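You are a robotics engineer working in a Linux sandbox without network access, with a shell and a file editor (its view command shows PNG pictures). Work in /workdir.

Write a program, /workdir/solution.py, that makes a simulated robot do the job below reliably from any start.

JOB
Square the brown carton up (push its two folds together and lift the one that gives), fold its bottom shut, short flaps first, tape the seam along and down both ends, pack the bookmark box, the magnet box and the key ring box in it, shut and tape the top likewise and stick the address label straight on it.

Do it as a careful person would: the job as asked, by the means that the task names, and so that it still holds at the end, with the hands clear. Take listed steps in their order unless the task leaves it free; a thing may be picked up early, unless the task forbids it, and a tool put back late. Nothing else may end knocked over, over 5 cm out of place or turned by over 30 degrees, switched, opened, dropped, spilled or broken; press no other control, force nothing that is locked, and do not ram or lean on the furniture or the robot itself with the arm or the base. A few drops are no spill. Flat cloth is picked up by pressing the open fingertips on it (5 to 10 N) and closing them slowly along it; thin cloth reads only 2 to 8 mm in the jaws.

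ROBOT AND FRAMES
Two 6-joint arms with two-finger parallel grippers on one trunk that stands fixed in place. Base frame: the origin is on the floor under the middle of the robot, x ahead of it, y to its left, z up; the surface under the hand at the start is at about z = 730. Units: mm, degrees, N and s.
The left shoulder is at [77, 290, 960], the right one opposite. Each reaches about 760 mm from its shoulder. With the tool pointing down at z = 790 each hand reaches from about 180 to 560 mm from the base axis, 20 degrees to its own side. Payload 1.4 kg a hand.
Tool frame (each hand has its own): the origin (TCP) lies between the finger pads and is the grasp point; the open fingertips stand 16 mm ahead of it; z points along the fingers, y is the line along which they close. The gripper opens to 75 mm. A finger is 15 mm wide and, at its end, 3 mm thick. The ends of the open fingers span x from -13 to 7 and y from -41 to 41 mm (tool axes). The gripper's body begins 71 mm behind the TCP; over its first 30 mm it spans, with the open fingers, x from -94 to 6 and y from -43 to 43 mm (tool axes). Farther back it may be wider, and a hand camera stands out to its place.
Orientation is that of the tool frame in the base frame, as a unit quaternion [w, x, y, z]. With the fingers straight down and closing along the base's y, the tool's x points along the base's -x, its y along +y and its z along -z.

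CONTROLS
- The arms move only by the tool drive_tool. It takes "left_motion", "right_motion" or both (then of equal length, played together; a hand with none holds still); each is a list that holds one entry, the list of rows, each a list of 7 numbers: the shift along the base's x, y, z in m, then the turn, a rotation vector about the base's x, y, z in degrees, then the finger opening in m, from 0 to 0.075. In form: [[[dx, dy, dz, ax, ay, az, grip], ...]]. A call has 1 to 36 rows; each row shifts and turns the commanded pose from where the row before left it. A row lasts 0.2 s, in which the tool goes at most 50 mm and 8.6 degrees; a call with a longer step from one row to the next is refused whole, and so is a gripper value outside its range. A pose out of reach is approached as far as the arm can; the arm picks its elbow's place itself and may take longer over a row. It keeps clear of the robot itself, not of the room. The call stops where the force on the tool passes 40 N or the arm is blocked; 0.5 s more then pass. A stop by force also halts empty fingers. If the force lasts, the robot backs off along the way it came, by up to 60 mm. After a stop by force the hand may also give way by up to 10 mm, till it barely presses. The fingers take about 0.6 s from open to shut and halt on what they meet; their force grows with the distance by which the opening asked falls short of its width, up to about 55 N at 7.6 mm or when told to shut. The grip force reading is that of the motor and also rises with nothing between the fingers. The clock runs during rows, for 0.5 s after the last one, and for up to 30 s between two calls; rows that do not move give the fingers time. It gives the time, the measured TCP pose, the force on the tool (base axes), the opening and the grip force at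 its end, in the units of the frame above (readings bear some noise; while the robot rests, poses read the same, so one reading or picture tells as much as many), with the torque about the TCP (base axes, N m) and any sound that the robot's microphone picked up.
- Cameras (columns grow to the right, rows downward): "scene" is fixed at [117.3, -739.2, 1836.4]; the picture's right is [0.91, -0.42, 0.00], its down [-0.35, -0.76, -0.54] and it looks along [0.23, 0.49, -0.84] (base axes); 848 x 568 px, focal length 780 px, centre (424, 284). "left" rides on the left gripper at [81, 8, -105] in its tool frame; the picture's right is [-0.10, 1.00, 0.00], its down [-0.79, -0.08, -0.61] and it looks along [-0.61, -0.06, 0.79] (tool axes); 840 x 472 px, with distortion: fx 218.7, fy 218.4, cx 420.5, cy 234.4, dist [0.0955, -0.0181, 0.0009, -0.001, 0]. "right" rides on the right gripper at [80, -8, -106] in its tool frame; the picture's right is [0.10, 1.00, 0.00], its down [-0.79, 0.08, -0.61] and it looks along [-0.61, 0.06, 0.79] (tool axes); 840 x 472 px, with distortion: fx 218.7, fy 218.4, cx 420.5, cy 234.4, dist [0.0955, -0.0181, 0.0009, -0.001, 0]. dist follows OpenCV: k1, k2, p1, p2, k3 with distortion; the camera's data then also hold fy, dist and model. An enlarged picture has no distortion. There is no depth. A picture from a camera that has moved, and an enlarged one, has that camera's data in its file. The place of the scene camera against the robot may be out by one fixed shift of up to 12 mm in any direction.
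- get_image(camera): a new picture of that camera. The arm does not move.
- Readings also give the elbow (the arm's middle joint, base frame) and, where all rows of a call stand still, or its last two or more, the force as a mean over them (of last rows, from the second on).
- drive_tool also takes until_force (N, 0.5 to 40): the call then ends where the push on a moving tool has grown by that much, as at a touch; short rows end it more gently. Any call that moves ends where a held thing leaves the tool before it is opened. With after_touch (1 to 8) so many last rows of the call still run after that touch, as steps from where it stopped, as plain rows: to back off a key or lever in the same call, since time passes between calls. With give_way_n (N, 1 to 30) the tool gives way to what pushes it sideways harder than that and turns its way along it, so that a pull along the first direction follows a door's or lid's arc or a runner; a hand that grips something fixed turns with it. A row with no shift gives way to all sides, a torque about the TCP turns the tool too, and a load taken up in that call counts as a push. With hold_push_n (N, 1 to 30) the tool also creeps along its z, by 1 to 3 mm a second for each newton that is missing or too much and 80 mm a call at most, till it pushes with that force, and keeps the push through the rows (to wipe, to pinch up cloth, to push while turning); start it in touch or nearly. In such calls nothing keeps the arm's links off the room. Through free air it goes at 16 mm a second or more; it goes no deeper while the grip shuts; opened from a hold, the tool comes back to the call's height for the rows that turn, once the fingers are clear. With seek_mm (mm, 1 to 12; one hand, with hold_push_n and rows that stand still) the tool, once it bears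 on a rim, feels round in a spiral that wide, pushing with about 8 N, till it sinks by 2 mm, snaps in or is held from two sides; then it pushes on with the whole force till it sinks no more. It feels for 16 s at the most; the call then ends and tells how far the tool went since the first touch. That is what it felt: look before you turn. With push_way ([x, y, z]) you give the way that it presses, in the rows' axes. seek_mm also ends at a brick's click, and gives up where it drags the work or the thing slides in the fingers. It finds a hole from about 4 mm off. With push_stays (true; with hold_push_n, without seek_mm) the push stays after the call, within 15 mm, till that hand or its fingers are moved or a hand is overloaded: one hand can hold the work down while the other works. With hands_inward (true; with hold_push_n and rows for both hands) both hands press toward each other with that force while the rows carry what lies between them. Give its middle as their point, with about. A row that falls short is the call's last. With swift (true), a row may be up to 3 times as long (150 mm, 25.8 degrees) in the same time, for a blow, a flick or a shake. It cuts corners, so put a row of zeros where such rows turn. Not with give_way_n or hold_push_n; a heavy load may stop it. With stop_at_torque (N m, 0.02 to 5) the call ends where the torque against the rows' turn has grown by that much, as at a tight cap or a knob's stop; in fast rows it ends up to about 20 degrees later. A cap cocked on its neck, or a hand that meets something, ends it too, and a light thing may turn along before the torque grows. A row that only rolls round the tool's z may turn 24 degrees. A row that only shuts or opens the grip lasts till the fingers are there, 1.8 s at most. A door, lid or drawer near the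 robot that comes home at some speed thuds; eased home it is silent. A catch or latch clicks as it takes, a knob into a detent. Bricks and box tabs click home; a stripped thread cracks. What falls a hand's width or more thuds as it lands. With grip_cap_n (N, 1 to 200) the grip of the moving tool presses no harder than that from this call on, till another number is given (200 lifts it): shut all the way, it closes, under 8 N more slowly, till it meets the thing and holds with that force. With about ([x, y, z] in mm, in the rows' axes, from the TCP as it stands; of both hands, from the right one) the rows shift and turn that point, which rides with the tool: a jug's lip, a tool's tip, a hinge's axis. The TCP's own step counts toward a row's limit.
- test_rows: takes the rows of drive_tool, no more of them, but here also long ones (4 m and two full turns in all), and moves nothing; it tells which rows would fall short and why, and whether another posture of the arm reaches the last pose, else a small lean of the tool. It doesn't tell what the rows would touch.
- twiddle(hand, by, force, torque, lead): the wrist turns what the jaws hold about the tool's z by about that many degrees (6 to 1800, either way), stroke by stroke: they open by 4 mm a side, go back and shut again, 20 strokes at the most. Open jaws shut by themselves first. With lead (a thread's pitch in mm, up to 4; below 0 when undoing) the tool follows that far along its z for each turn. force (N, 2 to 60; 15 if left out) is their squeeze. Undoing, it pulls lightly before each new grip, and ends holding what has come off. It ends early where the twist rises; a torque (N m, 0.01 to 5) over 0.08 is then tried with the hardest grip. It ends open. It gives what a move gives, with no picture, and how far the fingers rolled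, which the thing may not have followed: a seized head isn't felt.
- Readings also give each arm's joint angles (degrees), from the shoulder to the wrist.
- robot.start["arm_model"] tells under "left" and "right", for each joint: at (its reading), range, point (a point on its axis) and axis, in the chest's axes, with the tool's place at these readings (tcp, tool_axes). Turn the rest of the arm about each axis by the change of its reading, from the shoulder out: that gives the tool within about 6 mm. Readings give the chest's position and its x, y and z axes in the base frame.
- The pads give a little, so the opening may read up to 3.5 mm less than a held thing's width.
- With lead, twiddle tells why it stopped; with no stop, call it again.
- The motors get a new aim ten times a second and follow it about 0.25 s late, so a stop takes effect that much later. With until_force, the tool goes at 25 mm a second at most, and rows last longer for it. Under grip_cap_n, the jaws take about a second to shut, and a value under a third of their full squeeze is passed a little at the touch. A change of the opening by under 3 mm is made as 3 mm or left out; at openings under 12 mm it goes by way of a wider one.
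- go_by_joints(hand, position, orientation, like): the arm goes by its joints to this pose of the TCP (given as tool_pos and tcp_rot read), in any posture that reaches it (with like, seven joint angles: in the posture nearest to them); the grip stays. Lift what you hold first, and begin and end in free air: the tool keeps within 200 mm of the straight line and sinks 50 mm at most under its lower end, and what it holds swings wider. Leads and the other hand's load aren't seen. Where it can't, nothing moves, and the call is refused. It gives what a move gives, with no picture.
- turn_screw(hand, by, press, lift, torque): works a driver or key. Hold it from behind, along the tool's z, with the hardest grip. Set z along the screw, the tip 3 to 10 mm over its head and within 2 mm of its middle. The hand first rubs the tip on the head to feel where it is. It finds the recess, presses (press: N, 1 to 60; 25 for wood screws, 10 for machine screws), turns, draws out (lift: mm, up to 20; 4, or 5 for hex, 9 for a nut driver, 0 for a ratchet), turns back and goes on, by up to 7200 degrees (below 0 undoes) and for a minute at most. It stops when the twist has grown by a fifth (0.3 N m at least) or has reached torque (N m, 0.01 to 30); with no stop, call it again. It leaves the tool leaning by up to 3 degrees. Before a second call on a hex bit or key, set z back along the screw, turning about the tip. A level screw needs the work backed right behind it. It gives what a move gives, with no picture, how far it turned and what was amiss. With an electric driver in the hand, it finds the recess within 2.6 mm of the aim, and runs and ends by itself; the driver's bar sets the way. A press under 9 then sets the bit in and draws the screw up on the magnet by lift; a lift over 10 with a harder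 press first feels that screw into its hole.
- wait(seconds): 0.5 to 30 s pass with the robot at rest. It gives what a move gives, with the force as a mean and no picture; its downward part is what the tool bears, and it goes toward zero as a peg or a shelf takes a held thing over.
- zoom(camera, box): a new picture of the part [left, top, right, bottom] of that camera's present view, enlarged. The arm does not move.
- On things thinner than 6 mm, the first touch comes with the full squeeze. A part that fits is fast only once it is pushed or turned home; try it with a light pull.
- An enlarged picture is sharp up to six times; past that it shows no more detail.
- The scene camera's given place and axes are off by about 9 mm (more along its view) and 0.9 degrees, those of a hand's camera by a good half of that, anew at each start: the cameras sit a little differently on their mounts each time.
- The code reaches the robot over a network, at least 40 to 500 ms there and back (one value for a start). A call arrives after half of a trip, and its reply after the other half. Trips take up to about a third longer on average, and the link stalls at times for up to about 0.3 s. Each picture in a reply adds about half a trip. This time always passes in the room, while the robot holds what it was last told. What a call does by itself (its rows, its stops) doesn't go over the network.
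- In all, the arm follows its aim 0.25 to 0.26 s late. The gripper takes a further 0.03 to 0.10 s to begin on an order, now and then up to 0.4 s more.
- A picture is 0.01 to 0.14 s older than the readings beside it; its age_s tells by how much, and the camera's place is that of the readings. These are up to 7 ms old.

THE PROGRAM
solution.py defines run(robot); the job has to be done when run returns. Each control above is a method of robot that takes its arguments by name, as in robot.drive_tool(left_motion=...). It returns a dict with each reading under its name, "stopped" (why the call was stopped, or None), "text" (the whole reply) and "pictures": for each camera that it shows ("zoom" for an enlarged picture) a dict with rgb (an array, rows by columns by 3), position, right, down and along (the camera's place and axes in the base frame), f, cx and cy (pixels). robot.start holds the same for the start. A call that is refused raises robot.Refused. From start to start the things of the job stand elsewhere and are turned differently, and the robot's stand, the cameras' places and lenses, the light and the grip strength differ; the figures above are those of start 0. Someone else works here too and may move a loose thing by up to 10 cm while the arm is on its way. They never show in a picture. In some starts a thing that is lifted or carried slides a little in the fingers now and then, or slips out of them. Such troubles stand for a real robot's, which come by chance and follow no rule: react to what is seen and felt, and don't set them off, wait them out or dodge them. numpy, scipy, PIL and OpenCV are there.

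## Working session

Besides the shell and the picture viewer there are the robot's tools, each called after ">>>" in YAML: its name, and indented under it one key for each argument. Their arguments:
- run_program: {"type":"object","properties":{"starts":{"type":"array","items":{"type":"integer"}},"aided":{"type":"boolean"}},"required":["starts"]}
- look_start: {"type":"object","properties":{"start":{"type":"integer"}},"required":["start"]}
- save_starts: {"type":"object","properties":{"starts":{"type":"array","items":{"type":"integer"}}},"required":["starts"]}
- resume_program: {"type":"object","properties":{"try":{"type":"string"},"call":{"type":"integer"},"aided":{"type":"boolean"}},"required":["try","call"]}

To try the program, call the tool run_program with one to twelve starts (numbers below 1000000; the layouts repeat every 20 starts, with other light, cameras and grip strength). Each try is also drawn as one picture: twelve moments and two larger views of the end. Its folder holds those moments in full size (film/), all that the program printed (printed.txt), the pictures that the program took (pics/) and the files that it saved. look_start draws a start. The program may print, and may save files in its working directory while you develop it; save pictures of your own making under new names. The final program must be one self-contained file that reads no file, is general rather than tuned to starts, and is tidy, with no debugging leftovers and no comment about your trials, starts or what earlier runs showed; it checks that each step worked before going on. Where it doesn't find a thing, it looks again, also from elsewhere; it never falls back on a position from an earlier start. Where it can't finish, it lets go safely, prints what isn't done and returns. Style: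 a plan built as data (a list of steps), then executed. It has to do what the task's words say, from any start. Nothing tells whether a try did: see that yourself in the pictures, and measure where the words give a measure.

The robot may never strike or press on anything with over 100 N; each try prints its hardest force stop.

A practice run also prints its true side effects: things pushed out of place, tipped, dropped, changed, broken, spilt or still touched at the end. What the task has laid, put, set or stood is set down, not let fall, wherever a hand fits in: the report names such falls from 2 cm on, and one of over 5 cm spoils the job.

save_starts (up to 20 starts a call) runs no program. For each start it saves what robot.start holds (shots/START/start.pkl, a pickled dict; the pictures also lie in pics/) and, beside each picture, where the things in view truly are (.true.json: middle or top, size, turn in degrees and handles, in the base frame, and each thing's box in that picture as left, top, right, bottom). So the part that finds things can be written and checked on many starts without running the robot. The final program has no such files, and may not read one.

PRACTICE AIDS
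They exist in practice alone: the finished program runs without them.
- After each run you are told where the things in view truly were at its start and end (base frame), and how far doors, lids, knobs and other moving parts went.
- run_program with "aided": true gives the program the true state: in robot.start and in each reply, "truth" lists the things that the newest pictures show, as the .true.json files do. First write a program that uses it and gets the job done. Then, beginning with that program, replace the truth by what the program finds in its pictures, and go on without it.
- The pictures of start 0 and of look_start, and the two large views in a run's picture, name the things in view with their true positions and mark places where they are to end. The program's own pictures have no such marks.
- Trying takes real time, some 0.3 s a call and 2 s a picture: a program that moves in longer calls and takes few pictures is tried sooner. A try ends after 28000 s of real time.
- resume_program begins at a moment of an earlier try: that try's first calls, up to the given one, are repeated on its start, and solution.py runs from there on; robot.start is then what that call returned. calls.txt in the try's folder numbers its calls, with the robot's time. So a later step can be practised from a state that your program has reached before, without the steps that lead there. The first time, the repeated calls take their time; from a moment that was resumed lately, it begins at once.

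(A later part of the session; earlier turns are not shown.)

```bash
cd /workdir/dev && python3 - <<'E'
from ed import sub
sub('a','''def inverse(hand, tcp, rotation):''','''def outreach(q):
    """How far the wrist lies ahead of the shoulder's upright axis."""
    links = chain(LEFT, q)
    return (links.points[4] - links.points[0]) @ links.frames[0][:, 0]


def inverse(hand, tcp, rotation):''')
sub('b','''        ends = [(q, self.clearance(hand, q, grip, solids, other) - 3) for q in (first, last)]
''','''        ends = [(q, self.clearance(hand, q, grip, solids, other) - 3) for q in (first, last)]
        ahead = min(100, outreach(first) - 20, outreach(last) - 20)
''')
sub('b','''                if self.clearance(hand, q, grip, solids, other) < needed:''','''                if outreach(q) < ahead or self.clearance(hand, q, grip, solids, other) < needed:''')
E
python3 /tmp/c1.py 2>&1 | head; cat > gg.py <<'E'
"""gg.py: which gun poses can be brought ready"""
from off import *
job=upgrade(obj('098_start31','state08')); mod.RIG[:]=[job.rig]
import time
def sim(gun):
    out=[]
    def shift(job,targets):
        move,m=mod.gun_move(job,job.things[GUN],targets)
        if m<2: raise Trouble('no room %.0f'%m)
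        t,a,b=move; job.things[GUN]=t; out.append(f'{tuple(a)}>{t.centre[:2].round().tolist()},{t.yaw:.0f},{t.over}')
    mod.shift_gun=shift; mod._Job.find=lambda *a,**k:None
    job.things[GUN]=gun
    try: mod.ready_gun(job)
    except Trouble as e: out.append(str(e))
    return out
for x,y,yaw,over in [(541,-358,91,180),(667,-413,90,-90),(741,-322,98,0),(741,-322,98,180),(741,-322,-82,0),(650,-350,180,0),(600,-350,150,180),(500,-400,-120,0),(500,-400,20,180),(400,-620,35,180),(300,-400,0,0),(300,-400,90,180),(550,-500,-60,180),(450,-500,60,-90)]:
    t=time.time(); builtins.print(x,y,yaw,over,sim(resting_gun(vec(x,y,759),yaw,over)),round(time.time()-t,1),flush=True)
E
timeout 560 python3 gg.py
```

```text
541 -358 91 180 ['(-88, -10, 180, -68)>[474.0, -526.0],-145,0', '(-66, -10, 180, 0)>[440.0, -610.0],35,0'] 11.7
667 -413 90 -90 ['(-66, 14, 0, -68)>[440.0, -610.0],35,0'] 0.6
741 -322 98 0 ['(-110, -10, 180, -68)>[641.0, -418.0],65,0', '(-88, 14, 0, -22)>[440.0, -610.0],35,0'] 4.7
741 -322 98 180 ['(-66, -10, 180, -68)>[440.0, -610.0],-175,0', '(-66, -25, 180, 0)>[440.0, -610.0],-175,0', '(-66, -25, 180, 0)>[440.0, -610.0],-175,0', '(-66, -25, 180, 0)>[440.0, -610.0],-175,0', '(-66, -25, 180, 0)>[440.0, -610.0],-175,0', 'the tape gun does not come to lie ready'] 14.8
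741 -322 -82 0 ['(-66, -10, 180, 68)>[440.0, -610.0],-175,0', '(-66, -25, 180, 0)>[440.0, -610.0],-175,0', '(-66, -25, 180, 0)>[440.0, -610.0],-175,0', '(-66, -25, 180, 0)>[440.0, -610.0],-175,0', '(-66, -25, 180, 0)>[440.0, -610.0],-175,0', 'the tape gun does not come to lie ready'] 10.1
650 -350 180 0 ['no room -inf'] 5.0
600 -350 150 180 ['(-66, -25, 180, -68)>[440.0, -610.0],-175,0', '(-66, -25, 180, 0)>[440.0, -610.0],-175,0', '(-66, -25, 180, 0)>[440.0, -610.0],-175,0', '(-66, -25, 180, 0)>[440.0, -610.0],-175,0', '(-66, -25, 180, 0)>[440.0, -610.0],-175,0', 'the tape gun does not come to lie ready'] 7.4
500 -400 -120 0 ['(-66, 2, 180, 0)>[440.0, -610.0],35,0'] 0.6
500 -400 20 180 ['(-110, 14, 0, -68)>[440.0, -610.0],-55,0', '(-66, 14, 0, 0)>[440.0, -610.0],35,0'] 11.3
400 -620 35 180 ['(-110, 40, 0, -68)>[413.0, -617.0],-25,0', '(-66, 14, 0, 0)>[440.0, -610.0],35,0'] 5.3
300 -400 0 0 ['(-110, -10, 0, 22)>[440.0, -610.0],-55,0', '(-66, 14, 0, 0)>[440.0, -610.0],35,0'] 1.8
300 -400 90 180 ['no room -1'] 11.2
550 -500 -60 180 ['(-88, 14, 0, 68)>[440.0, -610.0],35,0'] 11.1
450 -500 60 -90 ['(-66, 2, 180, -22)>[440.0, -610.0],65,-90', '(-66, 14, 0, -68)>[440.0, -610.0],35,0'] 6.9
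```

```bash
cd /workdir/dev && python3 - <<'E'
from ed import sub
sub('g','''        shift_gun(job, itertools.chain([ready], stopovers(job, ready)))''','''        direct = gun_move(job, job.things[GUN], [ready])[1] > 6
        shift_gun(job, itertools.chain([ready], () if direct else stopovers(job, ready)))''')
E
timeout 560 python3 gg.py; ./bld
```

```text
541 -358 91 180 ['(-88, -10, 180, -68)>[474.0, -526.0],-145,0', '(-66, -10, 180, 0)>[440.0, -610.0],35,0'] 11.7
667 -413 90 -90 ['(-66, 14, 0, -68)>[440.0, -610.0],35,0'] 0.7
741 -322 98 0 ['(-110, -10, 180, -68)>[440.0, -610.0],35,0'] 0.6
741 -322 98 180 ['(-66, -10, 180, -68)>[440.0, -610.0],-175,0', '(-88, -25, 180, 0)>[440.0, -610.0],35,0'] 9.4
741 -322 -82 0 ['(-66, -10, 180, 68)>[440.0, -610.0],-175,0', '(-88, -25, 180, 0)>[440.0, -610.0],35,0'] 4.9
650 -350 180 0 ['no room -inf'] 5.0
600 -350 150 180 ['(-66, -25, 180, -68)>[440.0, -610.0],-175,0', '(-88, -25, 180, 0)>[440.0, -610.0],35,0'] 2.0
500 -400 -120 0 ['(-66, 2, 180, 0)>[440.0, -610.0],35,0'] 0.8
500 -400 20 180 ['(-110, 14, 0, -68)>[440.0, -610.0],-55,0', '(-66, 14, 0, 0)>[440.0, -610.0],35,0'] 11.7
400 -620 35 180 ['(-110, 40, 0, -68)>[413.0, -617.0],-25,0', '(-66, 14, 0, 0)>[440.0, -610.0],35,0'] 5.4
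300 -400 0 0 ['(-110, -10, 0, 22)>[440.0, -610.0],-55,0', '(-66, 14, 0, 0)>[440.0, -610.0],35,0'] 2.2
300 -400 90 180 ['no room -1'] 11.5
550 -500 -60 180 ['(-88, 14, 0, 68)>[440.0, -610.0],35,0'] 0.8
450 -500 60 -90 ['(-66, 2, 180, -22)>[440.0, -610.0],65,-90', '(-66, 14, 0, -68)>[440.0, -610.0],35,0'] 7.3
```

>>> run_program:
  starts: [95,80,82,83,84,85,86,88]
  aided: true

```text
start 95: the program ran to its end; ended at 1534 s after 816 calls; force stops 0; side effects: none; picture: runs/102_start95/film.png
truly, at the start (base frame, mm): brown carton middle [500.0, -220.0, 732.0], turned -90.0 degrees; bookmark box middle [479.0, 127.0, 742.0], turned 170.0 degrees; brown carton inside top [455.0, -220.0, 813.0], turned -90.0 degrees; magnet box middle [533.0, -39.0, 746.0], turned -101.0 degrees; key ring box middle [432.0, 20.0, 744.0], turned 178.0 degrees; address label middle [675.0, 20.0, 805.0], turned -90.0 degrees; chipboard gift tag middle [390.0, 540.0, 761.0], turned -7.0 degrees; kitchen scale tare button middle [415.0, 624.0, 779.0], slid to -0.0 (shut 0.0, open 2.0); chipboard gift tag middle [220.0, 540.0, 761.0], turned 6.0 degrees; brown carton left bottom flap middle [413.0, -190.0, 738.0], turned to 0.0 degrees (shut 90.0, open 0.0); brown carton front bottom flap middle [409.0, -220.0, 732.0], turned to 0.0 degrees (shut 90.0, open 0.0); kitchen scale middle [360.0, 710.0, 769.0], turned 0.0 degrees; brown carton back bottom flap middle [409.0, -380.0, 741.0], turned to 0.0 degrees (shut 90.0, open 0.0); brown carton left wall middle [500.0, -190.0, 738.0], turned to 2.0 degrees (shut 90.0, open 0.0); brown carton right bottom flap middle [413.0, -410.0, 735.0], turned to -0.0 degrees (shut 90.0, open 0.0); brown carton back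 wall middle [500.0, -380.0, 741.0], turned to 178.0 degrees (shut 90.0, open 0.0)
truly, at the end (base frame, mm): address label middle [459.0, -80.0, 835.0], turned -132.0 degrees; teal tape gun middle [538.0, -627.0, 759.0], turned 10.0 degrees; chipboard gift tag middle [220.0, 540.0, 761.0], turned 6.0 degrees; chipboard gift tag middle [390.0, 540.0, 761.0], turned -7.0 degrees
truly, parts that move: kitchen scale tare button slides from 0 (shut) to 2 (open) mm: -0 at the start, -0 to -0 on the way, -0 at the end; brown carton left bottom flap turns from 90 (shut) to 0 (open) degrees: 0 at the start, -0.1 to 133.5 on the way, 89.7 at the end; brown carton front bottom flap turns from 90 (shut) to 0 (open) degrees: 0 at the start, 0 to 90.3 on the way, 90 at the end; brown carton back bottom flap turns from 90 (shut) to 0 (open) degrees: 0 at the start, -9.7 to 90.3 on the way, 90 at the end; brown carton left wall turns from 90 (shut) to 0 (open) degrees: 2 at the start, 2 to 131.7 on the way, 89.1 at the end; brown carton right bottom flap turns from 90 (shut) to 0 (open) degrees: -0 at the start, -0 to 139.9 on the way, 89.7 at the end; brown carton back wall turns from 90 (shut) to 0 (open) degrees: 178 at the start, 48.3 to 178 on the way, 90.9 at the end; brown carton right wall turns from 90 (shut) to 0 (open) degrees: 2 at the start, 2 to 131.7 on the way, 89.1 at the end

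start 80: the program ran to its end; ended at 1506 s after 875 calls; force stops 0; side effects: none; picture: runs/102_start80/film.png
truly, at the start (base frame, mm): brown carton middle [374.0, -142.0, 732.0], turned -74.0 degrees; bookmark box middle [524.0, 173.0, 742.0], turned 14.0 degrees; brown carton inside top [332.0, -154.0, 813.0], turned -74.0 degrees; magnet box middle [499.0, 50.0, 746.0], turned -18.0 degrees; key ring box middle [341.0, 78.0, 744.0], turned -61.0 degrees; address label middle [680.0, 113.0, 805.0], turned -113.0 degrees; chipboard gift tag middle [340.0, 640.0, 761.0], turned -7.0 degrees; brown carton left bottom flap middle [282.0, -136.0, 738.0], turned to 0.0 degrees (shut 90.0, open 0.0); kitchen scale tare button middle [365.0, 724.0, 779.0], slid to -0.0 (shut 0.0, open 2.0); brown carton front bottom flap middle [287.0, -167.0, 732.0], turned to 0.0 degrees (shut 90.0, open 0.0); chipboard gift tag middle [170.0, 640.0, 761.0], turned 6.0 degrees; brown carton left wall middle [366.0, -113.0, 738.0], turned to 2.0 degrees (shut 90.0, open 0.0); brown carton left top flap middle [450.0, -89.0, 738.0], turned to 0.0 degrees (shut 90.0, open 0.0); brown carton front top flap middle [462.0, -116.0, 732.0], turned to 0.0 degrees (shut 90.0, open 0.0); brown carton back bottom flap middle [330.0, -320.0, 741.0], turned to 0.0 degrees (shut 90.0, open 0.0); kitchen scale middle [310.0, 810.0, 769.0], turned 0.0 degrees
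truly, at the end (base frame, mm): brown carton middle [476.0, -54.0, 782.0], turned -41.0 degrees; address label middle [454.0, -93.0, 835.0], turned -131.0 degrees; teal tape gun middle [529.0, -546.0, 759.0], turned 22.0 degrees; chipboard gift tag middle [170.0, 640.0, 761.0], turned 6.0 degrees; rubber stamp middle [40.0, 635.0, 797.0], turned 0.0 degrees; chipboard gift tag middle [340.0, 640.0, 761.0], turned -7.0 degrees; brown carton right top flap middle [478.0, -165.0, 829.0], turned to 90.0 degrees (shut 90.0, open 0.0); brown carton right wall middle [509.0, -191.0, 782.0], turned to 87.6 degrees (shut 90.0, open 0.0); kitchen scale tare button middle [365.0, 724.0, 779.0], slid to -0.0 (shut 0.0, open 2.0); brown carton back top flap middle [400.0, -151.0, 833.0], turned to 90.2 degrees (shut 90.0, open 0.0); brown carton back wall middle [374.0, -182.0, 782.0], turned to 92.4 degrees (shut 90.0, open 0.0); ink pad middle [50.0, 770.0, 768.0], turned 90.0 degrees; kitchen scale middle [310.0, 810.0, 769.0], turned 0.0 degrees; leaflet middle [742.0, -202.0, 863.0], turned -87.0 degrees
truly, parts that move: brown carton left bottom flap turns from 90 (shut) to 0 (open) degrees: 0 at the start, -0.2 to 135.4 on the way, 89.7 at the end; kitchen scale tare button slides from 0 (shut) to 2 (open) mm: -0 at the start, -0 to -0 on the way, -0 at the end; brown carton front bottom flap turns from 90 (shut) to 0 (open) degrees: 0 at the start, -0.5 to 90.3 on the way, 90 at the end; brown carton left wall turns from 90 (shut) to 0 (open) degrees: 2 at the start, 2 to 131.2 on the way, 87.6 at the end; brown carton left top flap turns from 90 (shut) to 0 (open) degrees: 0 at the start, -0.1 to 134.5 on the way, 90 at the end; brown carton front top flap turns from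 90 (shut) to 0 (open) degrees: 0 at the start, -9.1 to 90.3 on the way, 90.3 at the end; brown carton back bottom flap turns from 90 (shut) to 0 (open) degrees: 0 at the start, -10.1 to 90.3 on the way, 90 at the end; brown carton back wall turns from 90 (shut) to 0 (open) degrees: 178 at the start, 48.8 to 178 on the way, 92.4 at the end

start 82: the program ran to its end; ended at 1345 s after 818 calls; force stops 0; side effects: none; picture: runs/102_start82/film.png
truly, at the start (base frame, mm): brown carton middle [471.0, -127.0, 732.0], turned -101.0 degrees; bookmark box middle [405.0, 201.0, 742.0], turned -27.0 degrees; brown carton inside top [427.0, -119.0, 813.0], turned -101.0 degrees; magnet box middle [498.0, 89.0, 746.0], turned 7.0 degrees; key ring box middle [310.0, 8.0, 744.0], turned -177.0 degrees; address label middle [671.0, 44.0, 805.0], turned -61.0 degrees; chipboard gift tag middle [340.0, 590.0, 761.0], turned -7.0 degrees; brown carton back bottom flap middle [351.0, -267.0, 741.0], turned to 0.0 degrees (shut 90.0, open 0.0); brown carton front bottom flap middle [381.0, -110.0, 732.0], turned to 0.0 degrees (shut 90.0, open 0.0); brown carton left bottom flap middle [391.0, -81.0, 738.0], turned to 0.0 degrees (shut 90.0, open 0.0); kitchen scale tare button middle [365.0, 674.0, 779.0], slid to -0.0 (shut 0.0, open 2.0); brown carton back wall middle [441.0, -284.0, 741.0], turned to 178.0 degrees (shut 90.0, open 0.0); brown carton left wall middle [476.0, -98.0, 738.0], turned to 2.0 degrees (shut 90.0, open 0.0); chipboard gift tag middle [170.0, 590.0, 761.0], turned 6.0 degrees; brown carton back top flap middle [531.0, -301.0, 741.0], turned to 0.0 degrees (shut 90.0, open 0.0); brown carton front top flap middle [561.0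, -144.0, 732.0], turned to 0.0 degrees (shut 90.0, open 0.0)
truly, at the end (base frame, mm): address label middle [470.0, -121.0, 835.0], turned -128.0 degrees; teal tape gun middle [490.0, -533.0, 759.0], turned 5.0 degrees; chipboard gift tag middle [170.0, 590.0, 761.0], turned 6.0 degrees; rubber stamp middle [40.0, 585.0, 797.0], turned 0.0 degrees; chipboard gift tag middle [340.0, 590.0, 761.0], turned -7.0 degrees; brown carton right top flap middle [482.0, -192.0, 829.0], turned to 90.0 degrees (shut 90.0, open 0.0); brown carton back top flap middle [405.0, -178.0, 833.0], turned to 90.2 degrees (shut 90.0, open 0.0); brown carton right wall middle [514.0, -217.0, 782.0], turned to 87.6 degrees (shut 90.0, open 0.0); brown carton back wall middle [378.0, -209.0, 782.0], turned to 92.4 degrees (shut 90.0, open 0.0); ink pad middle [50.0, 720.0, 768.0], turned 90.0 degrees; kitchen scale middle [310.0, 760.0, 769.0], turned 0.0 degrees; leaflet middle [773.0, -368.0, 863.0], turned -86.0 degrees; brown carton front top flap middle [453.0, -111.0, 833.0], turned to 90.3 degrees (shut 90.0, open 0.0); brown carton left top flap middle [375.0, -97.0, 829.0], turned to 90.0 degrees (shut 90.0, open 0.0)
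truly, parts that move: brown carton back bottom flap turns from 90 (shut) to 0 (open) degrees: 0 at the start, -11.6 to 90.3 on the way, 90 at the end; brown carton front bottom flap turns from 90 (shut) to 0 (open) degrees: 0 at the start, -1.5 to 90.3 on the way, 90 at the end; brown carton left bottom flap turns from 90 (shut) to 0 (open) degrees: 0 at the start, 0 to 137.5 on the way, 89.7 at the end; kitchen scale tare button slides from 0 (shut) to 2 (open) mm: -0 at the start, -0 to -0 on the way, -0 at the end; brown carton back wall turns from 90 (shut) to 0 (open) degrees: 178 at the start, 49.4 to 178 on the way, 92.4 at the end; brown carton left wall turns from 90 (shut) to 0 (open) degrees: 2 at the start, 2 to 130.6 on the way, 87.6 at the end; brown carton back top flap turns from 90 (shut) to 0 (open) degrees: 0 at the start, -8.1 to 90.3 on the way, 90.2 at the end; brown carton front top flap turns from 90 (shut) to 0 (open) degrees: 0 at the start, -1.4 to 90.3 on the way, 90.3 at the end

start 83: the program ran to its end; ended at 1378 s after 801 calls; force stops 0; side effects: none; picture: runs/102_start83/film.png
truly, at the start (base frame, mm): brown carton middle [402.0, -186.0, 732.0], turned -97.0 degrees; bookmark box middle [434.0, 127.0, 742.0], turned 64.0 degrees; brown carton inside top [358.0, -181.0, 813.0], turned -97.0 degrees; magnet box middle [391.0, -8.0, 746.0], turned 178.0 degrees; key ring box middle [268.0, 52.0, 744.0], turned 111.0 degrees; address label middle [547.0, 82.0, 805.0], turned -87.0 degrees; brown carton back wall middle [383.0, -345.0, 741.0], turned to 178.0 degrees (shut 90.0, open 0.0); brown carton left wall middle [406.0, -156.0, 738.0], turned to 2.0 degrees (shut 90.0, open 0.0); brown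 carton front bottom flap middle [312.0, -175.0, 732.0], turned to 0.0 degrees (shut 90.0, open 0.0); brown carton back bottom flap middle [292.0, -334.0, 741.0], turned to 0.0 degrees (shut 90.0, open 0.0); brown carton left bottom flap middle [319.0, -145.0, 738.0], turned to 0.0 degrees (shut 90.0, open 0.0); brown carton right wall middle [379.0, -375.0, 735.0], turned to 2.0 degrees (shut 90.0, open 0.0); brown carton front top flap middle [493.0, -197.0, 732.0], turned to 0.0 degrees (shut 90.0, open 0.0); brown carton back top flap middle [473.0, -356.0, 741.0], turned to 0.0 degrees (shut 90.0, open 0.0); brown carton left top flap middle [493.0, -167.0, 738.0], turned to 0.0 degrees (shut 90.0, open 0.0); brown carton right bottom flap middle [292.0, -364.0, 735.0], turned to -0.0 degrees (shut 90.0, open 0.0)
truly, at the end (base frame, mm): brown carton middle [470.0, -107.0, 782.0], turned -48.0 degrees; address label middle [441.0, -140.0, 835.0], turned -138.0 degrees; teal tape gun middle [356.0, -542.0, 759.0], turned 26.0 degrees; chipboard gift tag middle [240.0, 590.0, 761.0], turned -7.0 degrees; brown carton back wall middle [353.0, -222.0, 782.0], turned to 92.4 degrees (shut 90.0, open 0.0); brown carton back top flap middle [383.0, -194.0, 833.0], turned to 90.2 degrees (shut 90.0, open 0.0); brown carton right top flap middle [458.0, -218.0, 829.0], turned to 90.0 degrees (shut 90.0, open 0.0); brown carton right wall middle [486.0, -247.0, 782.0], turned to 87.6 degrees (shut 90.0, open 0.0); kitchen scale middle [210.0, 760.0, 769.0], turned 0.0 degrees; brown carton back bottom flap middle [383.0, -194.0, 732.0], turned to 90.0 degrees (shut 90.0, open 0.0); brown carton front top flap middle [439.0, -134.0, 833.0], turned to 90.3 degrees (shut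 90.0, open 0.0); brown carton left top flap middle [364.0, -111.0, 829.0], turned to 90.0 degrees (shut 90.0, open 0.0); leaflet middle [678.0, -315.0, 863.0], turned -83.0 degrees
truly, parts that move: brown carton back wall turns from 90 (shut) to 0 (open) degrees: 178 at the start, 48.1 to 178 on the way, 92.4 at the end; brown carton left wall turns from 90 (shut) to 0 (open) degrees: 2 at the start, 2 to 131.9 on the way, 87.6 at the end; brown carton front bottom flap turns from 90 (shut) to 0 (open) degrees: 0 at the start, -1.5 to 90.3 on the way, 90 at the end; brown carton back bottom flap turns from 90 (shut) to 0 (open) degrees: 0 at the start, -10.1 to 90.3 on the way, 90 at the end; brown carton left bottom flap turns from 90 (shut) to 0 (open) degrees: 0 at the start, 0 to 132.8 on the way, 89.7 at the end; brown carton right wall turns from 90 (shut) to 0 (open) degrees: 2 at the start, 2 to 131.9 on the way, 87.6 at the end; brown carton front top flap turns from 90 (shut) to 0 (open) degrees: 0 at the start, -2.9 to 90.3 on the way, 90.3 at the end; brown carton back top flap turns from 90 (shut) to 0 (open) degrees: 0 at the start, -7.2 to 90.3 on the way, 90.2 at the end

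start 84: the program ran to its end; ended at 861 s after 466 calls; force stops 3, the hardest at 49 N; side effects: none; picture: runs/102_start84/film.png
truly, at the start (base frame, mm): brown carton middle [379.0, -208.0, 732.0], turned -102.0 degrees; bookmark box middle [258.0, 106.0, 742.0], turned -116.0 degrees; brown carton inside top [336.0, -199.0, 813.0], turned -102.0 degrees; magnet box middle [443.0, 44.0, 746.0], turned 67.0 degrees; key ring box middle [224.0, -41.0, 744.0], turned 67.0 degrees; address label middle [553.0, 64.0, 805.0], turned -77.0 degrees; brown carton left wall middle [386.0, -179.0, 738.0], turned to 2.0 degrees (shut 90.0, open 0.0); brown carton front bottom flap middle [290.0, -189.0, 732.0], turned to 0.0 degrees (shut 90.0, open 0.0); brown carton left bottom flap middle [300.0, -161.0, 738.0], turned to 0.0 degrees (shut 90.0, open 0.0); brown carton back wall middle [345.0, -365.0, 741.0], turned to 178.0 degrees (shut 90.0, open 0.0); brown carton back bottom flap middle [256.0, -345.0, 741.0], turned to 0.0 degrees (shut 90.0, open 0.0); brown carton right wall middle [339.0, -394.0, 735.0], turned to 2.0 degrees (shut 90.0, open 0.0); brown carton front top flap middle [468.0, -228.0, 732.0], turned to 0.0 degrees (shut 90.0, open 0.0); brown carton left top flap middle [471.0, -197.0, 738.0], turned to 0.0 degrees (shut 90.0, open 0.0); brown carton right bottom flap middle [254.0, -376.0, 735.0], turned to -0.0 degrees (shut 90.0, open 0.0); brown carton back top flap middle [435.0, -384.0, 741.0], turned to 0.0 degrees (shut 90.0, open 0.0)
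truly, at the end (base frame, mm): brown carton middle [326.0, -250.0, 732.0], turned -16.0 degrees; bookmark box middle [284.0, 169.0, 742.0], turned 180.0 degrees; magnet box middle [451.0, 170.0, 746.0], turned 1.0 degrees; key ring box middle [224.0, 266.0, 774.0], turned 0.0 degrees; address label middle [553.0, 64.0, 805.0], turned -77.0 degrees; chipboard gift tag middle [240.0, 540.0, 761.0], turned -7.0 degrees; kitchen scale tare button middle [265.0, 624.0, 779.0], slid to -0.0 (shut 0.0, open 2.0); brown carton back bottom flap middle [317.0, -300.0, 855.0], turned to 90.2 degrees (shut 90.0, open 0.0); brown carton back wall middle [332.0, -251.0, 895.0], turned to 92.1 degrees (shut 90.0, open 0.0); brown carton left bottom flap middle [247.0, -276.0, 812.0], turned to 89.9 degrees (shut 90.0, open 0.0); kitchen scale middle [210.0, 710.0, 769.0], turned 0.0 degrees; brown carton right bottom flap middle [384.0, -315.0, 815.0], turned to 89.9 degrees (shut 90.0, open 0.0); brown carton front bottom flap middle [312.0, -298.0, 772.0], turned to 90.2 degrees (shut 90.0, open 0.0); teal tape gun middle [352.0, -658.0, 759.0], turned 35.0 degrees; ink pad middle [-50.0, 670.0, 768.0], turned 90.0 degrees; brown carton right wall middle [436.0, -282.0, 814.0], turned to 87.9 degrees (shut 90.0, open 0.0)
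truly, parts that move: brown carton left wall turns from 90 (shut) to 0 (open) degrees: 2 at the start, 2 to 130.8 on the way, 87.9 at the end; brown carton front bottom flap turns from 90 (shut) to 0 (open) degrees: 0 at the start, -3 to 90.3 on the way, 90.2 at the end; brown carton left bottom flap turns from 90 (shut) to 0 (open) degrees: 0 at the start, -0.3 to 135.5 on the way, 89.9 at the end; brown carton back wall turns from 90 (shut) to 0 (open) degrees: 178 at the start, 49.2 to 178 on the way, 92.1 at the end; brown carton back bottom flap turns from 90 (shut) to 0 (open) degrees: 0 at the start, -7.3 to 90.3 on the way, 90.2 at the end; brown carton right wall turns from 90 (shut) to 0 (open) degrees: 2 at the start, 2 to 130.8 on the way, 87.9 at the end; brown carton front top flap turns from 90 (shut) to 0 (open) degrees: 0 at the start, -0.8 to 2 on the way, 1.1 at the end; brown carton left top flap turns from 90 (shut) to 0 (open) degrees: 0 at the start, 0 to 0 on the way, -0 at the end

start 85: the program ran to its end; ended at 1009 s after 582 calls; force stops 1, the hardest at 40 N; side effects: none; picture: runs/102_start85/film.png
truly, at the start (base frame, mm): brown carton middle [334.0, -268.0, 732.0], turned -97.0 degrees; bookmark box middle [234.0, -16.0, 742.0], turned 101.0 degrees; brown carton inside top [290.0, -263.0, 813.0], turned -97.0 degrees; magnet box middle [324.0, -22.0, 746.0], turned 102.0 degrees; key ring box middle [281.0, 121.0, 744.0], turned 172.0 degrees; address label middle [431.0, 93.0, 805.0], turned -87.0 degrees; brown carton back wall middle [313.0, -427.0, 741.0], turned to 178.0 degrees (shut 90.0, open 0.0); brown carton back top flap middle [404.0, -439.0, 741.0], turned to 0.0 degrees (shut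 90.0, open 0.0); brown carton left wall middle [338.0, -239.0, 738.0], turned to 2.0 degrees (shut 90.0, open 0.0); brown carton back bottom flap middle [223.0, -415.0, 741.0], turned to 0.0 degrees (shut 90.0, open 0.0); brown carton front top flap middle [425.0, -280.0, 732.0], turned to 0.0 degrees (shut 90.0, open 0.0); brown carton left top flap middle [425.0, -250.0, 738.0], turned to 0.0 degrees (shut 90.0, open 0.0); brown carton front bottom flap middle [243.0, -257.0, 732.0], turned to 0.0 degrees (shut 90.0, open 0.0); brown carton left bottom flap middle [251.0, -227.0, 738.0], turned to 0.0 degrees (shut 90.0, open 0.0); label feeder middle [457.0, 94.0, 767.0], turned -87.0 degrees; leaflet middle [619.0, -269.0, 863.0], turned -98.0 degrees
truly, at the end (base frame, mm): brown carton middle [445.0, -168.0, 782.0], turned -74.0 degrees; bookmark box middle [337.0, -200.0, 749.0], turned -75.0 degrees; brown carton inside top [366.0, -190.0, 738.0], turned -74.0 degrees; magnet box middle [244.0, 350.0, 776.0], turned 179.0 degrees; key ring box middle [281.0, 121.0, 744.0], turned 172.0 degrees; address label middle [431.0, 93.0, 805.0], turned -87.0 degrees; chipboard gift tag middle [240.0, 540.0, 761.0], turned -7.0 degrees; brown carton right top flap middle [398.0, -300.0, 870.0], turned to 0.8 degrees (shut 90.0, open 0.0); brown carton back top flap middle [289.0, -218.0, 874.0], turned to 0.2 degrees (shut 90.0, open 0.0); teal tape gun middle [366.0, -650.0, 759.0], turned 32.0 degrees; brown carton right wall middle [398.0, -301.0, 782.0], turned to 87.6 degrees (shut 90.0, open 0.0); brown carton back wall middle [289.0, -218.0, 782.0], turned to 92.4 degrees (shut 90.0, open 0.0); brown carton right bottom flap middle [385.0, -262.0, 736.0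], turned to 89.8 degrees (shut 90.0, open 0.0); brown carton back bottom flap middle [328.0, -207.0, 732.0], turned to 90.1 degrees (shut 90.0, open 0.0); brown carton front top flap middle [444.0, -168.0, 874.0], turned to 0.9 degrees (shut 90.0, open 0.0)
truly, parts that move: brown carton back wall turns from 90 (shut) to 0 (open) degrees: 178 at the start, 48.5 to 178 on the way, 92.4 at the end; brown carton back top flap turns from 90 (shut) to 0 (open) degrees: 0 at the start, -7.5 to 2.9 on the way, 0.2 at the end; brown carton left wall turns from 90 (shut) to 0 (open) degrees: 2 at the start, 2 to 131.5 on the way, 87.6 at the end; brown carton back bottom flap turns from 90 (shut) to 0 (open) degrees: 0 at the start, -8.9 to 90.3 on the way, 90.1 at the end; brown carton front top flap turns from 90 (shut) to 0 (open) degrees: 0 at the start, 0 to 3.3 on the way, 0.9 at the end; brown carton left top flap turns from 90 (shut) to 0 (open) degrees: 0 at the start, -0.1 to 0 on the way, -0.1 at the end; brown carton front bottom flap turns from 90 (shut) to 0 (open) degrees: 0 at the start, -0.9 to 90.3 on the way, 90.1 at the end; brown carton left bottom flap turns from 90 (shut) to 0 (open) degrees: 0 at the start, -0.5 to 131.7 on the way, 89.8 at the end

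start 86: the program ran to its end; ended at 338 s after 171 calls; force stops 0; side effects: order bookmarks was dropped, not set down; bookmark box was let fall 7 cm into its place; magnet box was let fall 2 cm into its place; picture: runs/102_start86/film.png
truly, at the start (base frame, mm): brown carton middle [291.0, -191.0, 732.0], turned -95.0 degrees; bookmark box middle [311.0, 157.0, 742.0], turned -92.0 degrees; brown carton inside top [246.0, -187.0, 813.0], turned -95.0 degrees; magnet box middle [414.0, 62.0, 746.0], turned -60.0 degrees; key ring box middle [244.0, 4.0, 744.0], turned 1.0 degrees; address label middle [529.0, 66.0, 805.0], turned -96.0 degrees; brown carton left wall middle [294.0, -161.0, 738.0], turned to 2.0 degrees (shut 90.0, open 0.0); brown carton left top flap middle [381.0, -169.0, 738.0], turned to 0.0 degrees (shut 90.0, open 0.0); brown carton front top flap middle [382.0, -199.0, 732.0], turned to 0.0 degrees (shut 90.0, open 0.0); brown carton left bottom flap middle [207.0, -153.0, 738.0], turned to 0.0 degrees (shut 90.0, open 0.0); brown carton back wall middle [276.0, -350.0, 741.0], turned to 178.0 degrees (shut 90.0, open 0.0); chipboard gift tag middle [240.0, 590.0, 761.0], turned -7.0 degrees; brown carton back top flap middle [367.0, -359.0, 741.0], turned to 0.0 degrees (shut 90.0, open 0.0); brown carton front bottom flap middle [200.0, -183.0, 732.0], turned to 0.0 degrees (shut 90.0, open 0.0); brown carton right wall middle [273.0, -381.0, 735.0], turned to 2.0 degrees (shut 90.0, open 0.0); brown carton right top flap middle [361.0, -388.0, 735.0], turned to -0.0 degrees (shut 90.0, open 0.0)
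truly, at the end (base frame, mm): brown carton middle [291.0, -191.0, 732.0], turned -95.0 degrees; bookmark box middle [371.0, 138.0, 761.0], turned -99.0 degrees; brown carton inside top [246.0, -187.0, 813.0], turned -95.0 degrees; magnet box middle [400.0, 31.0, 746.0], turned -68.0 degrees; key ring box middle [244.0, 4.0, 744.0], turned 1.0 degrees; address label middle [529.0, 66.0, 805.0], turned -96.0 degrees; brown carton right bottom flap middle [186.0, -372.0, 735.0], turned to -0.0 degrees (shut 90.0, open 0.0); brown carton right wall middle [273.0, -381.0, 735.0], turned to 2.0 degrees (shut 90.0, open 0.0); brown carton back bottom flap middle [185.0, -342.0, 741.0], turned to 0.0 degrees (shut 90.0, open 0.0); brown carton back wall middle [276.0, -350.0, 741.0], turned to 178.0 degrees (shut 90.0, open 0.0); kitchen scale middle [210.0, 760.0, 769.0], turned 0.0 degrees; brown carton back top flap middle [367.0, -359.0, 741.0], turned to 0.0 degrees (shut 90.0, open 0.0); ink pad middle [-50.0, 720.0, 768.0], turned 90.0 degrees; teal tape gun middle [474.0, -599.0, 759.0], turned 3.0 degrees; brown carton front bottom flap middle [200.0, -183.0, 732.0], turned to 0.0 degrees (shut 90.0, open 0.0)
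truly, parts that move: brown carton left wall turns from 90 (shut) to 0 (open) degrees: 2 at the start, 2 to 2 on the way, 2 at the end; brown carton left top flap turns from 90 (shut) to 0 (open) degrees: 0 at the start, 0 to 0 on the way, 0 at the end; brown carton front top flap turns from 90 (shut) to 0 (open) degrees: 0 at the start, 0 to 0 on the way, 0 at the end; brown carton left bottom flap turns from 90 (shut) to 0 (open) degrees: 0 at the start, 0 to 0 on the way, 0 at the end; brown carton back wall turns from 90 (shut) to 0 (open) degrees: 178 at the start, 178 to 178 on the way, 178 at the end; brown carton back top flap turns from 90 (shut) to 0 (open) degrees: 0 at the start, 0 to 0 on the way, 0 at the end; brown carton front bottom flap turns from 90 (shut) to 0 (open) degrees: 0 at the start, 0 to 0 on the way, 0 at the end; brown carton right wall turns from 90 (shut) to 0 (open) degrees: 2 at the start, 2 to 2 on the way, 2 at the end

start 88: the program ran to its end; ended at 1517 s after 913 calls; force stops 0; side effects: none; picture: runs/102_start88/film.png
truly, at the start (base frame, mm): brown carton middle [359.0, -55.0, 732.0], turned -81.0 degrees; bookmark box middle [457.0, 276.0, 742.0], turned -32.0 degrees; brown carton inside top [314.0, -61.0, 813.0], turned -81.0 degrees; magnet box middle [500.0, 117.0, 746.0], turned -4.0 degrees; key ring box middle [356.0, 132.0, 744.0], turned -47.0 degrees; address label middle [650.0, 192.0, 805.0], turned -114.0 degrees; brown carton front bottom flap middle [268.0, -68.0, 732.0], turned to 0.0 degrees (shut 90.0, open 0.0); brown carton back bottom flap middle [292.0, -226.0, 741.0], turned to 0.0 degrees (shut 90.0, open 0.0); brown carton left bottom flap middle [268.0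, -38.0, 738.0], turned to 0.0 degrees (shut 90.0, open 0.0); brown carton back wall middle [383.0, -213.0, 741.0], turned to 178.0 degrees (shut 90.0, open 0.0); brown carton left wall middle [354.0, -25.0, 738.0], turned to 2.0 degrees (shut 90.0, open 0.0); brown carton right bottom flap middle [301.0, -256.0, 735.0], turned to -0.0 degrees (shut 90.0, open 0.0); brown carton right wall middle [387.0, -243.0, 735.0], turned to 2.0 degrees (shut 90.0, open 0.0); brown carton front top flap middle [449.0, -41.0, 732.0], turned to 0.0 degrees (shut 90.0, open 0.0); brown carton left top flap middle [440.0, -12.0, 738.0], turned to 0.0 degrees (shut 90.0, open 0.0); brown carton back top flap middle [473.0, -199.0, 741.0], turned to 0.0 degrees (shut 90.0, open 0.0)
truly, at the end (base frame, mm): brown carton middle [480.0, -43.0, 782.0], turned -37.0 degrees; address label middle [461.0, -81.0, 835.0], turned -124.0 degrees; teal tape gun middle [537.0, -513.0, 759.0], turned 26.0 degrees; brown carton right top flap middle [486.0, -149.0, 829.0], turned to 90.0 degrees (shut 90.0, open 0.0); brown carton right wall middle [517.0, -175.0, 782.0], turned to 91.9 degrees (shut 90.0, open 0.0); brown carton back top flap middle [401.0, -138.0, 833.0], turned to 90.2 degrees (shut 90.0, open 0.0); brown carton back wall middle [377.0, -170.0, 782.0], turned to 88.1 degrees (shut 90.0, open 0.0); brown carton back bottom flap middle [401.0, -138.0, 732.0], turned to 90.0 degrees (shut 90.0, open 0.0); brown carton front top flap middle [455.0, -76.0, 833.0], turned to 90.3 degrees (shut 90.0, open 0.0)
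truly, parts that move: brown carton front bottom flap turns from 90 (shut) to 0 (open) degrees: 0 at the start, -0.2 to 90.3 on the way, 90 at the end; brown carton back bottom flap turns from 90 (shut) to 0 (open) degrees: 0 at the start, -5.6 to 90.3 on the way, 90 at the end; brown carton left bottom flap turns from 90 (shut) to 0 (open) degrees: 0 at the start, -0.2 to 134.7 on the way, 89.7 at the end; brown carton back wall turns from 90 (shut) to 0 (open) degrees: 178 at the start, 50 to 178 on the way, 88.1 at the end; brown carton left wall turns from 90 (shut) to 0 (open) degrees: 2 at the start, 2 to 130 on the way, 91.9 at the end; brown carton right bottom flap turns from 90 (shut) to 0 (open) degrees: -0 at the start, -0.7 to 138.2 on the way, 89.7 at the end; brown carton right wall turns from 90 (shut) to 0 (open) degrees: 2 at the start, 2 to 130 on the way, 91.9 at the end; brown carton front top flap turns from 90 (shut) to 0 (open) degrees: 0 at the start, -1.9 to 90.3 on the way, 90.3 at the end
```

```bash
cd /workdir/dev && ./S 102 | cut -c1-220
```

```text
102_start80: last step 24 done cpu 118 rej 11
    About to square the carton up: the carton has slipped from between the hands.
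    Trying to tape the bottom: stopped in row 13 (right hand): the held thing left the tool.
    Trying to pack the bookmark box: stopped in row 6 (right hand): the held thing left the tool.
    Trying to fold the top's long flaps: the left hand can't reach [504. -32. 808.].
102_start82: last step 24 done cpu 95 rej 0
102_start83: last step 24 done cpu 113 rej 0
102_start84: last step 11 FAILED cpu 85 rej 2
    About to set the boxes aside: the bookmark box has moved.
    Trying to tip it over: right hand out of reach, approached as far as the arm can: row 1 (row 1: the arm would meet the robot's body.
    Backing off: right hand out of reach, approached as far as the arm can: row 2 (row 2: the arm would meet the robot's body.
    Trying to tip it over: stopped in row 2 (right hand): the force on the tool passed its limit at 49 N (the readings are from after the stop).
    Trying to tip it over: stopped in row 2 (right hand): the force on the tool passed its limit at 46 N (the readings are from after the stop).
    Trying to tip it over: stopped in row 2 (right hand): the force on the tool passed its limit at 44 N (the readings are from after the stop).
102_start85: last step 14 FAILED cpu 116 rej 6
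    Trying to square the carton up: stopped in row 4 (left hand): the force on the tool passed its limit at 40 N (the readings are from after the stop).
    About to square the carton up: the carton has slipped from between the hands.
    Trying to pack the magnet box: the magnet box can't be taken where it lies.
    Trying to pack the magnet box: the magnet box can't be taken where it lies.
    Trying to pack the magnet box: the magnet box can't be taken where it lies.
    Trying to pack the magnet box: the magnet box can't be taken where it lies.
102_start86: last step 1 FAILED cpu 83 rej 43
    Trying to set the boxes aside: stopped in row 7 (left hand): the held thing left the tool.
    About to set the boxes aside: the bookmark box has moved.
    Trying to set the boxes aside: the bookmark box can't be found.
    About to set the boxes aside: the bookmark box has moved.
    Trying to set the boxes aside: left hand out of reach, approached as far as the arm can: row 1 (row 1: joint 6 at its end (1 is at the shoulder).
    About to set the boxes aside: the bookmark box has moved.
    Trying to set the boxes aside: stopped in row 8 (left hand): the held thing left the tool.
102_start88: last step 24 done cpu 110 rej 0
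    Trying to check the bottom's tape: tape is missing on the left end and the right end.
    About to pack the bookmark box: the carton has moved.
    Trying to pack the bookmark box: something stopped the bookmark box on its way into the carton.
102_start95: last step 24 done cpu 116 rej 3
    About to set the boxes aside: the key ring box has moved.
    Trying to fold the bottom's long flaps: the near flap is not between the fingers.
```

```bash
cd /workdir/dev && cat ../fin/k_turn.py; W=200 ./T 102_start84 11 | head -70
```

```text
# ---------------------------------------------------------------- turning the carton over

def best_tool(job, usual, moments, floor=-math.inf, enough=12):
    """Of the tool orientations round a usual heading, tilt and roll: the one that suits the moments, and the margin."""
    tools = (leaning(*np.add(usual, change)) for change in nearest_first(both_ways(20, 2), both_ways(10, 1), both_ways(30, 1)))
    return best(tools, lambda tool, low: job.rig.ease(moments(tool), [CARTON], max(low, floor)), enough)


def steering_tip(carton, hand, tool, off, along, up=0, force=0):
    """The fingertips on a long wall: off its middle they turn the carton."""
    aim = tip_at(carton.at(SIDE[hand] * (86.4 + off), SIDE[hand] * along, 15 + up), tool)
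    return aim.pushing(-SIDE[hand] * force * carton.rotation[:, 0])


def lever(carton, target):
    """How far off the walls' middles the fingertips begin."""
    turn = wrap(target.yaw - carton.yaw)
    return math.copysign(70, turn) * (abs(turn) > 3)


def steering_tools(job, target, floor=-math.inf):
    def moments(hand, tool):
        return [{hand: steering_tip(job.carton, hand, tool, 25, first, 60)},
                *({hand: steering_tip(place, hand, tool, 0, along), "at": place} for place, along in
                  ((job.carton, first), (turned, first), (turned, 0), (target, 0)))]
    turned, first = job.carton.placed(job.carton.centre, target.yaw), lever(job.carton, target)
    return {hand: best_tool(job, usual, partial(moments, hand), floor) for hand, usual in ((LEFT, (-100, 50, -150)), (RIGHT, (80, 40, 150)))}


def steer(job, target):
    """Turns the upright carton between two fingertips, then slides it between them."""
    rig, tools, first = job.rig, steering_tools(job, target), lever(job.carton, target)

    def tips(place, off=0, up=0, along=first, force=0):
        return {hand: steering_tip(place, hand, tools[hand][0], off, along, up, force) for hand in HANDS}

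    job.approach(CARTON, tips(job.carton, 25, 60))
    rig.move(tips(job.carton, 25))
    rig.settle(*HANDS)
    turned = job.carton.placed(job.carton.centre, target.yaw)
    if first:
        rig.move(*(tips(place) for place in [job.carton, *between(job.carton, turned, 4)]), speed=8)
        rig.move(tips(turned, 14), tips(turned, 14, 0, 0), speed=15)
    rig.move(tips(turned, -3, 0, 0, 3), speed=8)
    rig.move(tips(target, -3, 0, 0, 3), speed=8)
    rig.move(tips(target, 4, 0, 0), speed=3)
    job.carton = target
    rig.move(tips(target, 25, 0, 0), tips(target, 25, 60, 0))
    if not job.glance(CARTON, HANDS, spans={"x": 21, "y": 21, "yaw": 12}):
        job.find(CARTON, RIGHT)


def bring_in_reach(job, target, moments):
    """Steers a carton that has strayed toward a target, until the hands can do these moments of work on it."""
    for _ in range(4):
        if job.rig.ease(moments(job.carton), [CARTON]) > -3:
            return
        steer(job, between(job.carton, job.carton.placed(target.centre, target.yaw), 1 + int(abs(wrap(target.yaw - job.carton.yaw)) / 35))[0])


def turning_spot(job, target):
    """The nearest place where the carton meets nothing as it is turned, and then slid to the target."""
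    def score(place, floor):
        turned = place.placed(place.centre, target.yaw)
        return min(job.space(stage, CARTON, overhang=25) for stage in between(place, turned, 6) + between(turned, target, 6))

    shifts = nearest_first(both_ways(12, 4) + [-60, -72], both_ways(20, 3))
    return best((job.carton.placed(job.carton.centre + (x, y, 0), job.carton.yaw) for x, y in shifts), score, min(18, score(target, 0) - 1))[0]


def tipped(carton, angle):
    """The carton, standing on its flaps, tipped about the lower edge of the near one."""
    rotation = carton.rotation @ ry(-angle)
    return replace(carton, centre=carton.at(-83.4, 0, -131) + rotation @ (83.4, 0, 131), rotation=rotation)


def lying(carton):
    """The carton once it has been tipped onto its near wall, with its open end as the one to be worked on."""
    return Carton(tipped(carton, 90).centre, rz(carton.yaw + 180) @ ry(-90), under=90.0).resting()


def tipping_push(carton, tool, angle, off=0):
    return tip_at(tipped(carton, angle).at(86.4 + off, 0, 37), tool)


def foot_stop(carton, tool, off=0):
    return tip_at(carton.at(-88.4 - off, 0, -123), tool)


def receiver(carton, angle, back=0):
    """The right fingers under the upper edge of the near wall."""
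    rotation = sideways(carton.yaw - 15, np.interp(angle, (70, 85), (15, 30)), 1)
    point = tipped(carton, angle).at(-83.4, 0, 53) + (22 - back) * rotation[:, 2] - 6 * UP
    return tip_at(at_height(point, max(point[2], TABLE_Z + 7)), rotation)


def tipping_tools(job, carton, floor=-math.inf):
    def pushes(tool):
        return [{LEFT: tipping_push(carton, tool, angle), "at": tipped(carton, angle)} for angle in (0, 20, 40)]

    def stops(tool):
        return [{RIGHT: foot_stop(carton, tool), "at": tipped(carton, 20)}, {RIGHT: foot_stop(carton, tool, 40).up(60)},
                *({RIGHT: foot_stop(carton, tool, 20).back(70).toward(receiver(carton, 44, 40), share)} for share in (0, 0.3, 0.5, 0.7))]

    return {LEFT: best_tool(job, (-80, 50, -90), pushes, floor), RIGHT: best_tool(job, (60, 60, 90), stops, floor)}


def packing_stands(carton):
    spots = nearest_first(both_ways(20, 2) + [-60, -80], both_ways(20, 2), both_ways(10, 1))
    upright = Carton(vec(0, 0, 0), np.eye(3), under=carton.under).resting()
    return [upright.placed(vec(400 + x, -200 + y, 0), yaw - 165) for x, y, yaw in spots]


def second_raisings(job, carton, count=12):
    stands = [stand for stand in packing_stands(carton) if job.space(stand, CARTON) > 25][:count]
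    pinches = nearest_first((-30, 0, -60), (30, 45, 15), (20, 28, 35))
    return (raising(carton, stand, along, skew, dip, -1) for stand in stands for along, skew, dip in pinches)


def turning_ease(job, carton, floor):
    moments = [{RIGHT: receiver(carton, angle, back)} for angle, back in ((44, 40), (44, 0), (70, 0), (85, 0), (85, 45))]
    least = carton_ease(job, moments, [tipped(carton, angle) for angle in (0, 45, 90)], floor)
    for tools in (tipping_tools, steering_tools):
        if least > floor:
            least = min(least, *(margin for _, margin in tools(job, carton, floor).values()))
    if least > floor:
        ways = second_raisings(job, lying(carton), 1)
        least = min(least, best(ways, lambda way, low: raising_ease(job, way, max(low, floor)), least)[1])
    return least


def set_sideways(job):
    """Turns the carton until it can be tipped to the right."""
    job.find(CARTON, RIGHT)
    spots = nearest_first(both_ways(15, 2) + [-45, -60, -75], both_ways(20, 2), both_ways(6, 1) + [12, 18])
    target = choose((job.carton.placed(vec(400 + x, -50 + y, 0), 78 + yaw) for x, y, yaw in spots),
                    partial(turning_ease, job), "turn the carton over", enough=10, least=-2)
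    needed, spot = min(3, turning_ease(job, target, -5) - 5), turning_spot(job, target)
    if lever(job.carton, target) and displacement(job.carton, spot) > 1:
        steer(job, spot)
    for _ in range(3):
        if displacement(job.carton, target) < 32 and turning_ease(job, job.carton, needed) > needed:
            return
        steer(job, target)


def tip_over(job):
    """Tips the carton with the left hand and lowers it onto its side with the right."""
    rig = job.rig
    (push_tool, _), (stop_tool, _) = tipping_tools(job, job.carton).values()
    job.approach(CARTON, {LEFT: tipping_push(job.carton, push_tool, 0, 25), RIGHT: foot_stop(job.carton, stop_tool, 40).up(60)})
    carton = job.carton
    push, stop = partial(tipping_push, carton, push_tool), partial(foot_stop, carton, stop_tool)
    rig.move({LEFT: push(0, 20), RIGHT: stop(20).up(6)})
    rig.settle(*HANDS)
    rig.move({RIGHT: stop()}, speed=8)
    rig.move(*({LEFT: push(angle)} for angle in range(0, 21, 5)), speed=6)
    rig.move({RIGHT: stop(20).back(70)}, {RIGHT: receiver(carton, 44, 40)})
    rig.settle(RIGHT)
    rig.move({RIGHT: receiver(carton, 44)}, speed=15)
    rig.move(*({LEFT: push(angle)} for angle in range(25, 41, 5)), speed=6)
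    rig.move({LEFT: push(40, 30)})
    rig.move(*({RIGHT: receiver(carton, angle)} for angle in range(50, 86, 5)), speed=8)
    rig.move({RIGHT: receiver(carton, 85, 45)}, speed=5)
    job.carton = lying(carton)
    rig.move({RIGHT: rig[RIGHT].aim.up(100)})
    job.find(CARTON, LEFT, SIDES, {"x": 21, "y": 21, "yaw": 12})


def stand_on_bottom(job):
    if not job.carton.upright:
        raise_carton(job, LEFT, partial(second_raisings, job))
        job.carton = job.carton.turned_about()
    job.park(LEFT)
    job.find(CARTON, RIGHT, SIDES, {"x": 21, "y": 21, "yaw": 12})
== 11 tip it over
  see carton p84 m0.89/1424 [383,-51,861] y76 err[-3,-1,0]~1 sh88 fl[90,90,90,90] 
#402 tip_over/m L[408,54,898] F[2,0,0] g0 R[357,-154,745] F[-1,1,0] g0 
#405 tip_over/m R[361,-138,738] F[-1,-1,1] g0 
#406 tip_over/m L[389,-34,947] F[0,1,0] g0 c[380,-74,871] w88 b:90,90,90,90
#407 tip_over/m R[321,-272,860] F[0,0,0] g0 c[373,-100,881] w88 b:90,90,90,90
#409 tip_over/m R[342,-236,849] F[0,-1,0] g0 
#410 tip_over/m L[368,-113,972] F[-1,1,0] g0 c[358,-155,884] w88 b:90,90,90,90
#411 tip_over/m L[376,-91,987] F[-1,-1,-1] g0 
#412 tip_over/m R[326,-291,737] F[0,0,0] g0 c[334,-247,830] w88 b:90,90,90,90
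#413 tip_over/m R[311,-320,750] F[0,0,-1] g0 c[328,-252,814] w88 b:90,90,90,90 t:0,0,1,0 >> right hand out of reach, approached as far as the arm can: row 9 (row 9: the arm would meet the robot's body
#414 tip_over/m R[311,-320,751] F[0,1,-2] g0  >> right hand out of reach, approached as far as the arm can: row 1 (row 1: the arm would meet the robot's body; short by 28.0 mm and 0.0 degrees)
PRINT Trying to tip it over: right hand out of reach, approached as far as the arm can: row 1 (row 1: the arm would meet the robot's body.
#415 free_hands:3339 
#416 back_off/m L[372,-53,1073] F[-2,1,-1] g25 
#417 back_off/m R[311,-319,751] F[0,0,0] g25  >> right hand out of reach, approached as far as the arm can: row 2 (row 2: the arm would meet the robot's body; short by 10.0 mm and 0.0 degrees)
PRINT Backing off: right hand out of reach, approached as far as the arm can: row 2 (row 2: the arm would meet the robot's body.
  see carton p85 m0.94/1232 [327,-250,813] y-106 err[-2,0,0]~1 sh92 fl[0,0,0,0] 
  see carton p87 m0.74/992 [327,-252,813] y-105 err[-2,-2,0]~4 sh92 fl[0,0,0,0] 
#428 tip_over/m L[335,-215,918] F[0,-1,0] g0 R[292,-364,735] F[-1,0,0] g0  >>  2: the force on the tool passed its limit at 49 N (the readings are from after the
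PRINT Trying to tip it over:  2: the force on the tool passed its limit at 49 N (the readings are from after the stop).
#429 free_hands:3339 
#430 back_off/m L[328,-180,999] F[0,0,-2] g25 
#431 back_off/m R[277,-403,809] F[0,0,0] g0 
  see carton p88 m0.91/1248 [326,-250,813] y-106 err[-2,0,0]~1 sh93 fl[0,0,0,0] 
  see carton p90 m0.72/992 [326,-252,813] y-106 err[-3,-2,0]~2 sh93 fl[0,0,0,0] 
#442 tip_over/m L[336,-215,923] F[-2,1,1] g0 R[289,-361,732] F[0,-2,2] g0  >>  2: the force on the tool passed its limit at 46 N (the readings are from after the
PRINT Trying to tip it over:  2: the force on the tool passed its limit at 46 N (the readings are from after the stop).
#443 free_hands:3339 
#444 back_off/m L[330,-178,1003] F[0,0,-1] g25 
#445 back_off/m R[272,-397,811] F[0,0,-1] g0 
  see carton p91 m0.91/1296 [327,-250,813] y-106 err[-2,1,0]~1 sh92 fl[0,0,0,0] 
  see carton p93 m0.68/992 [326,-251,813] y-106 err[-3,-1,0]~1 sh92 fl[0,0,0,0] 
#459 tip_over/m L[337,-216,922] F[0,2,0] g0 R[291,-361,734] F[1,-1,0] g0  >>  2: the force on the tool passed its limit at 44 N (the readings are from after the
PRINT Trying to tip it over:  2: the force on the tool passed its limit at 44 N (the readings are from after the stop).
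== 11 FAILED call 459 cpu 7
```

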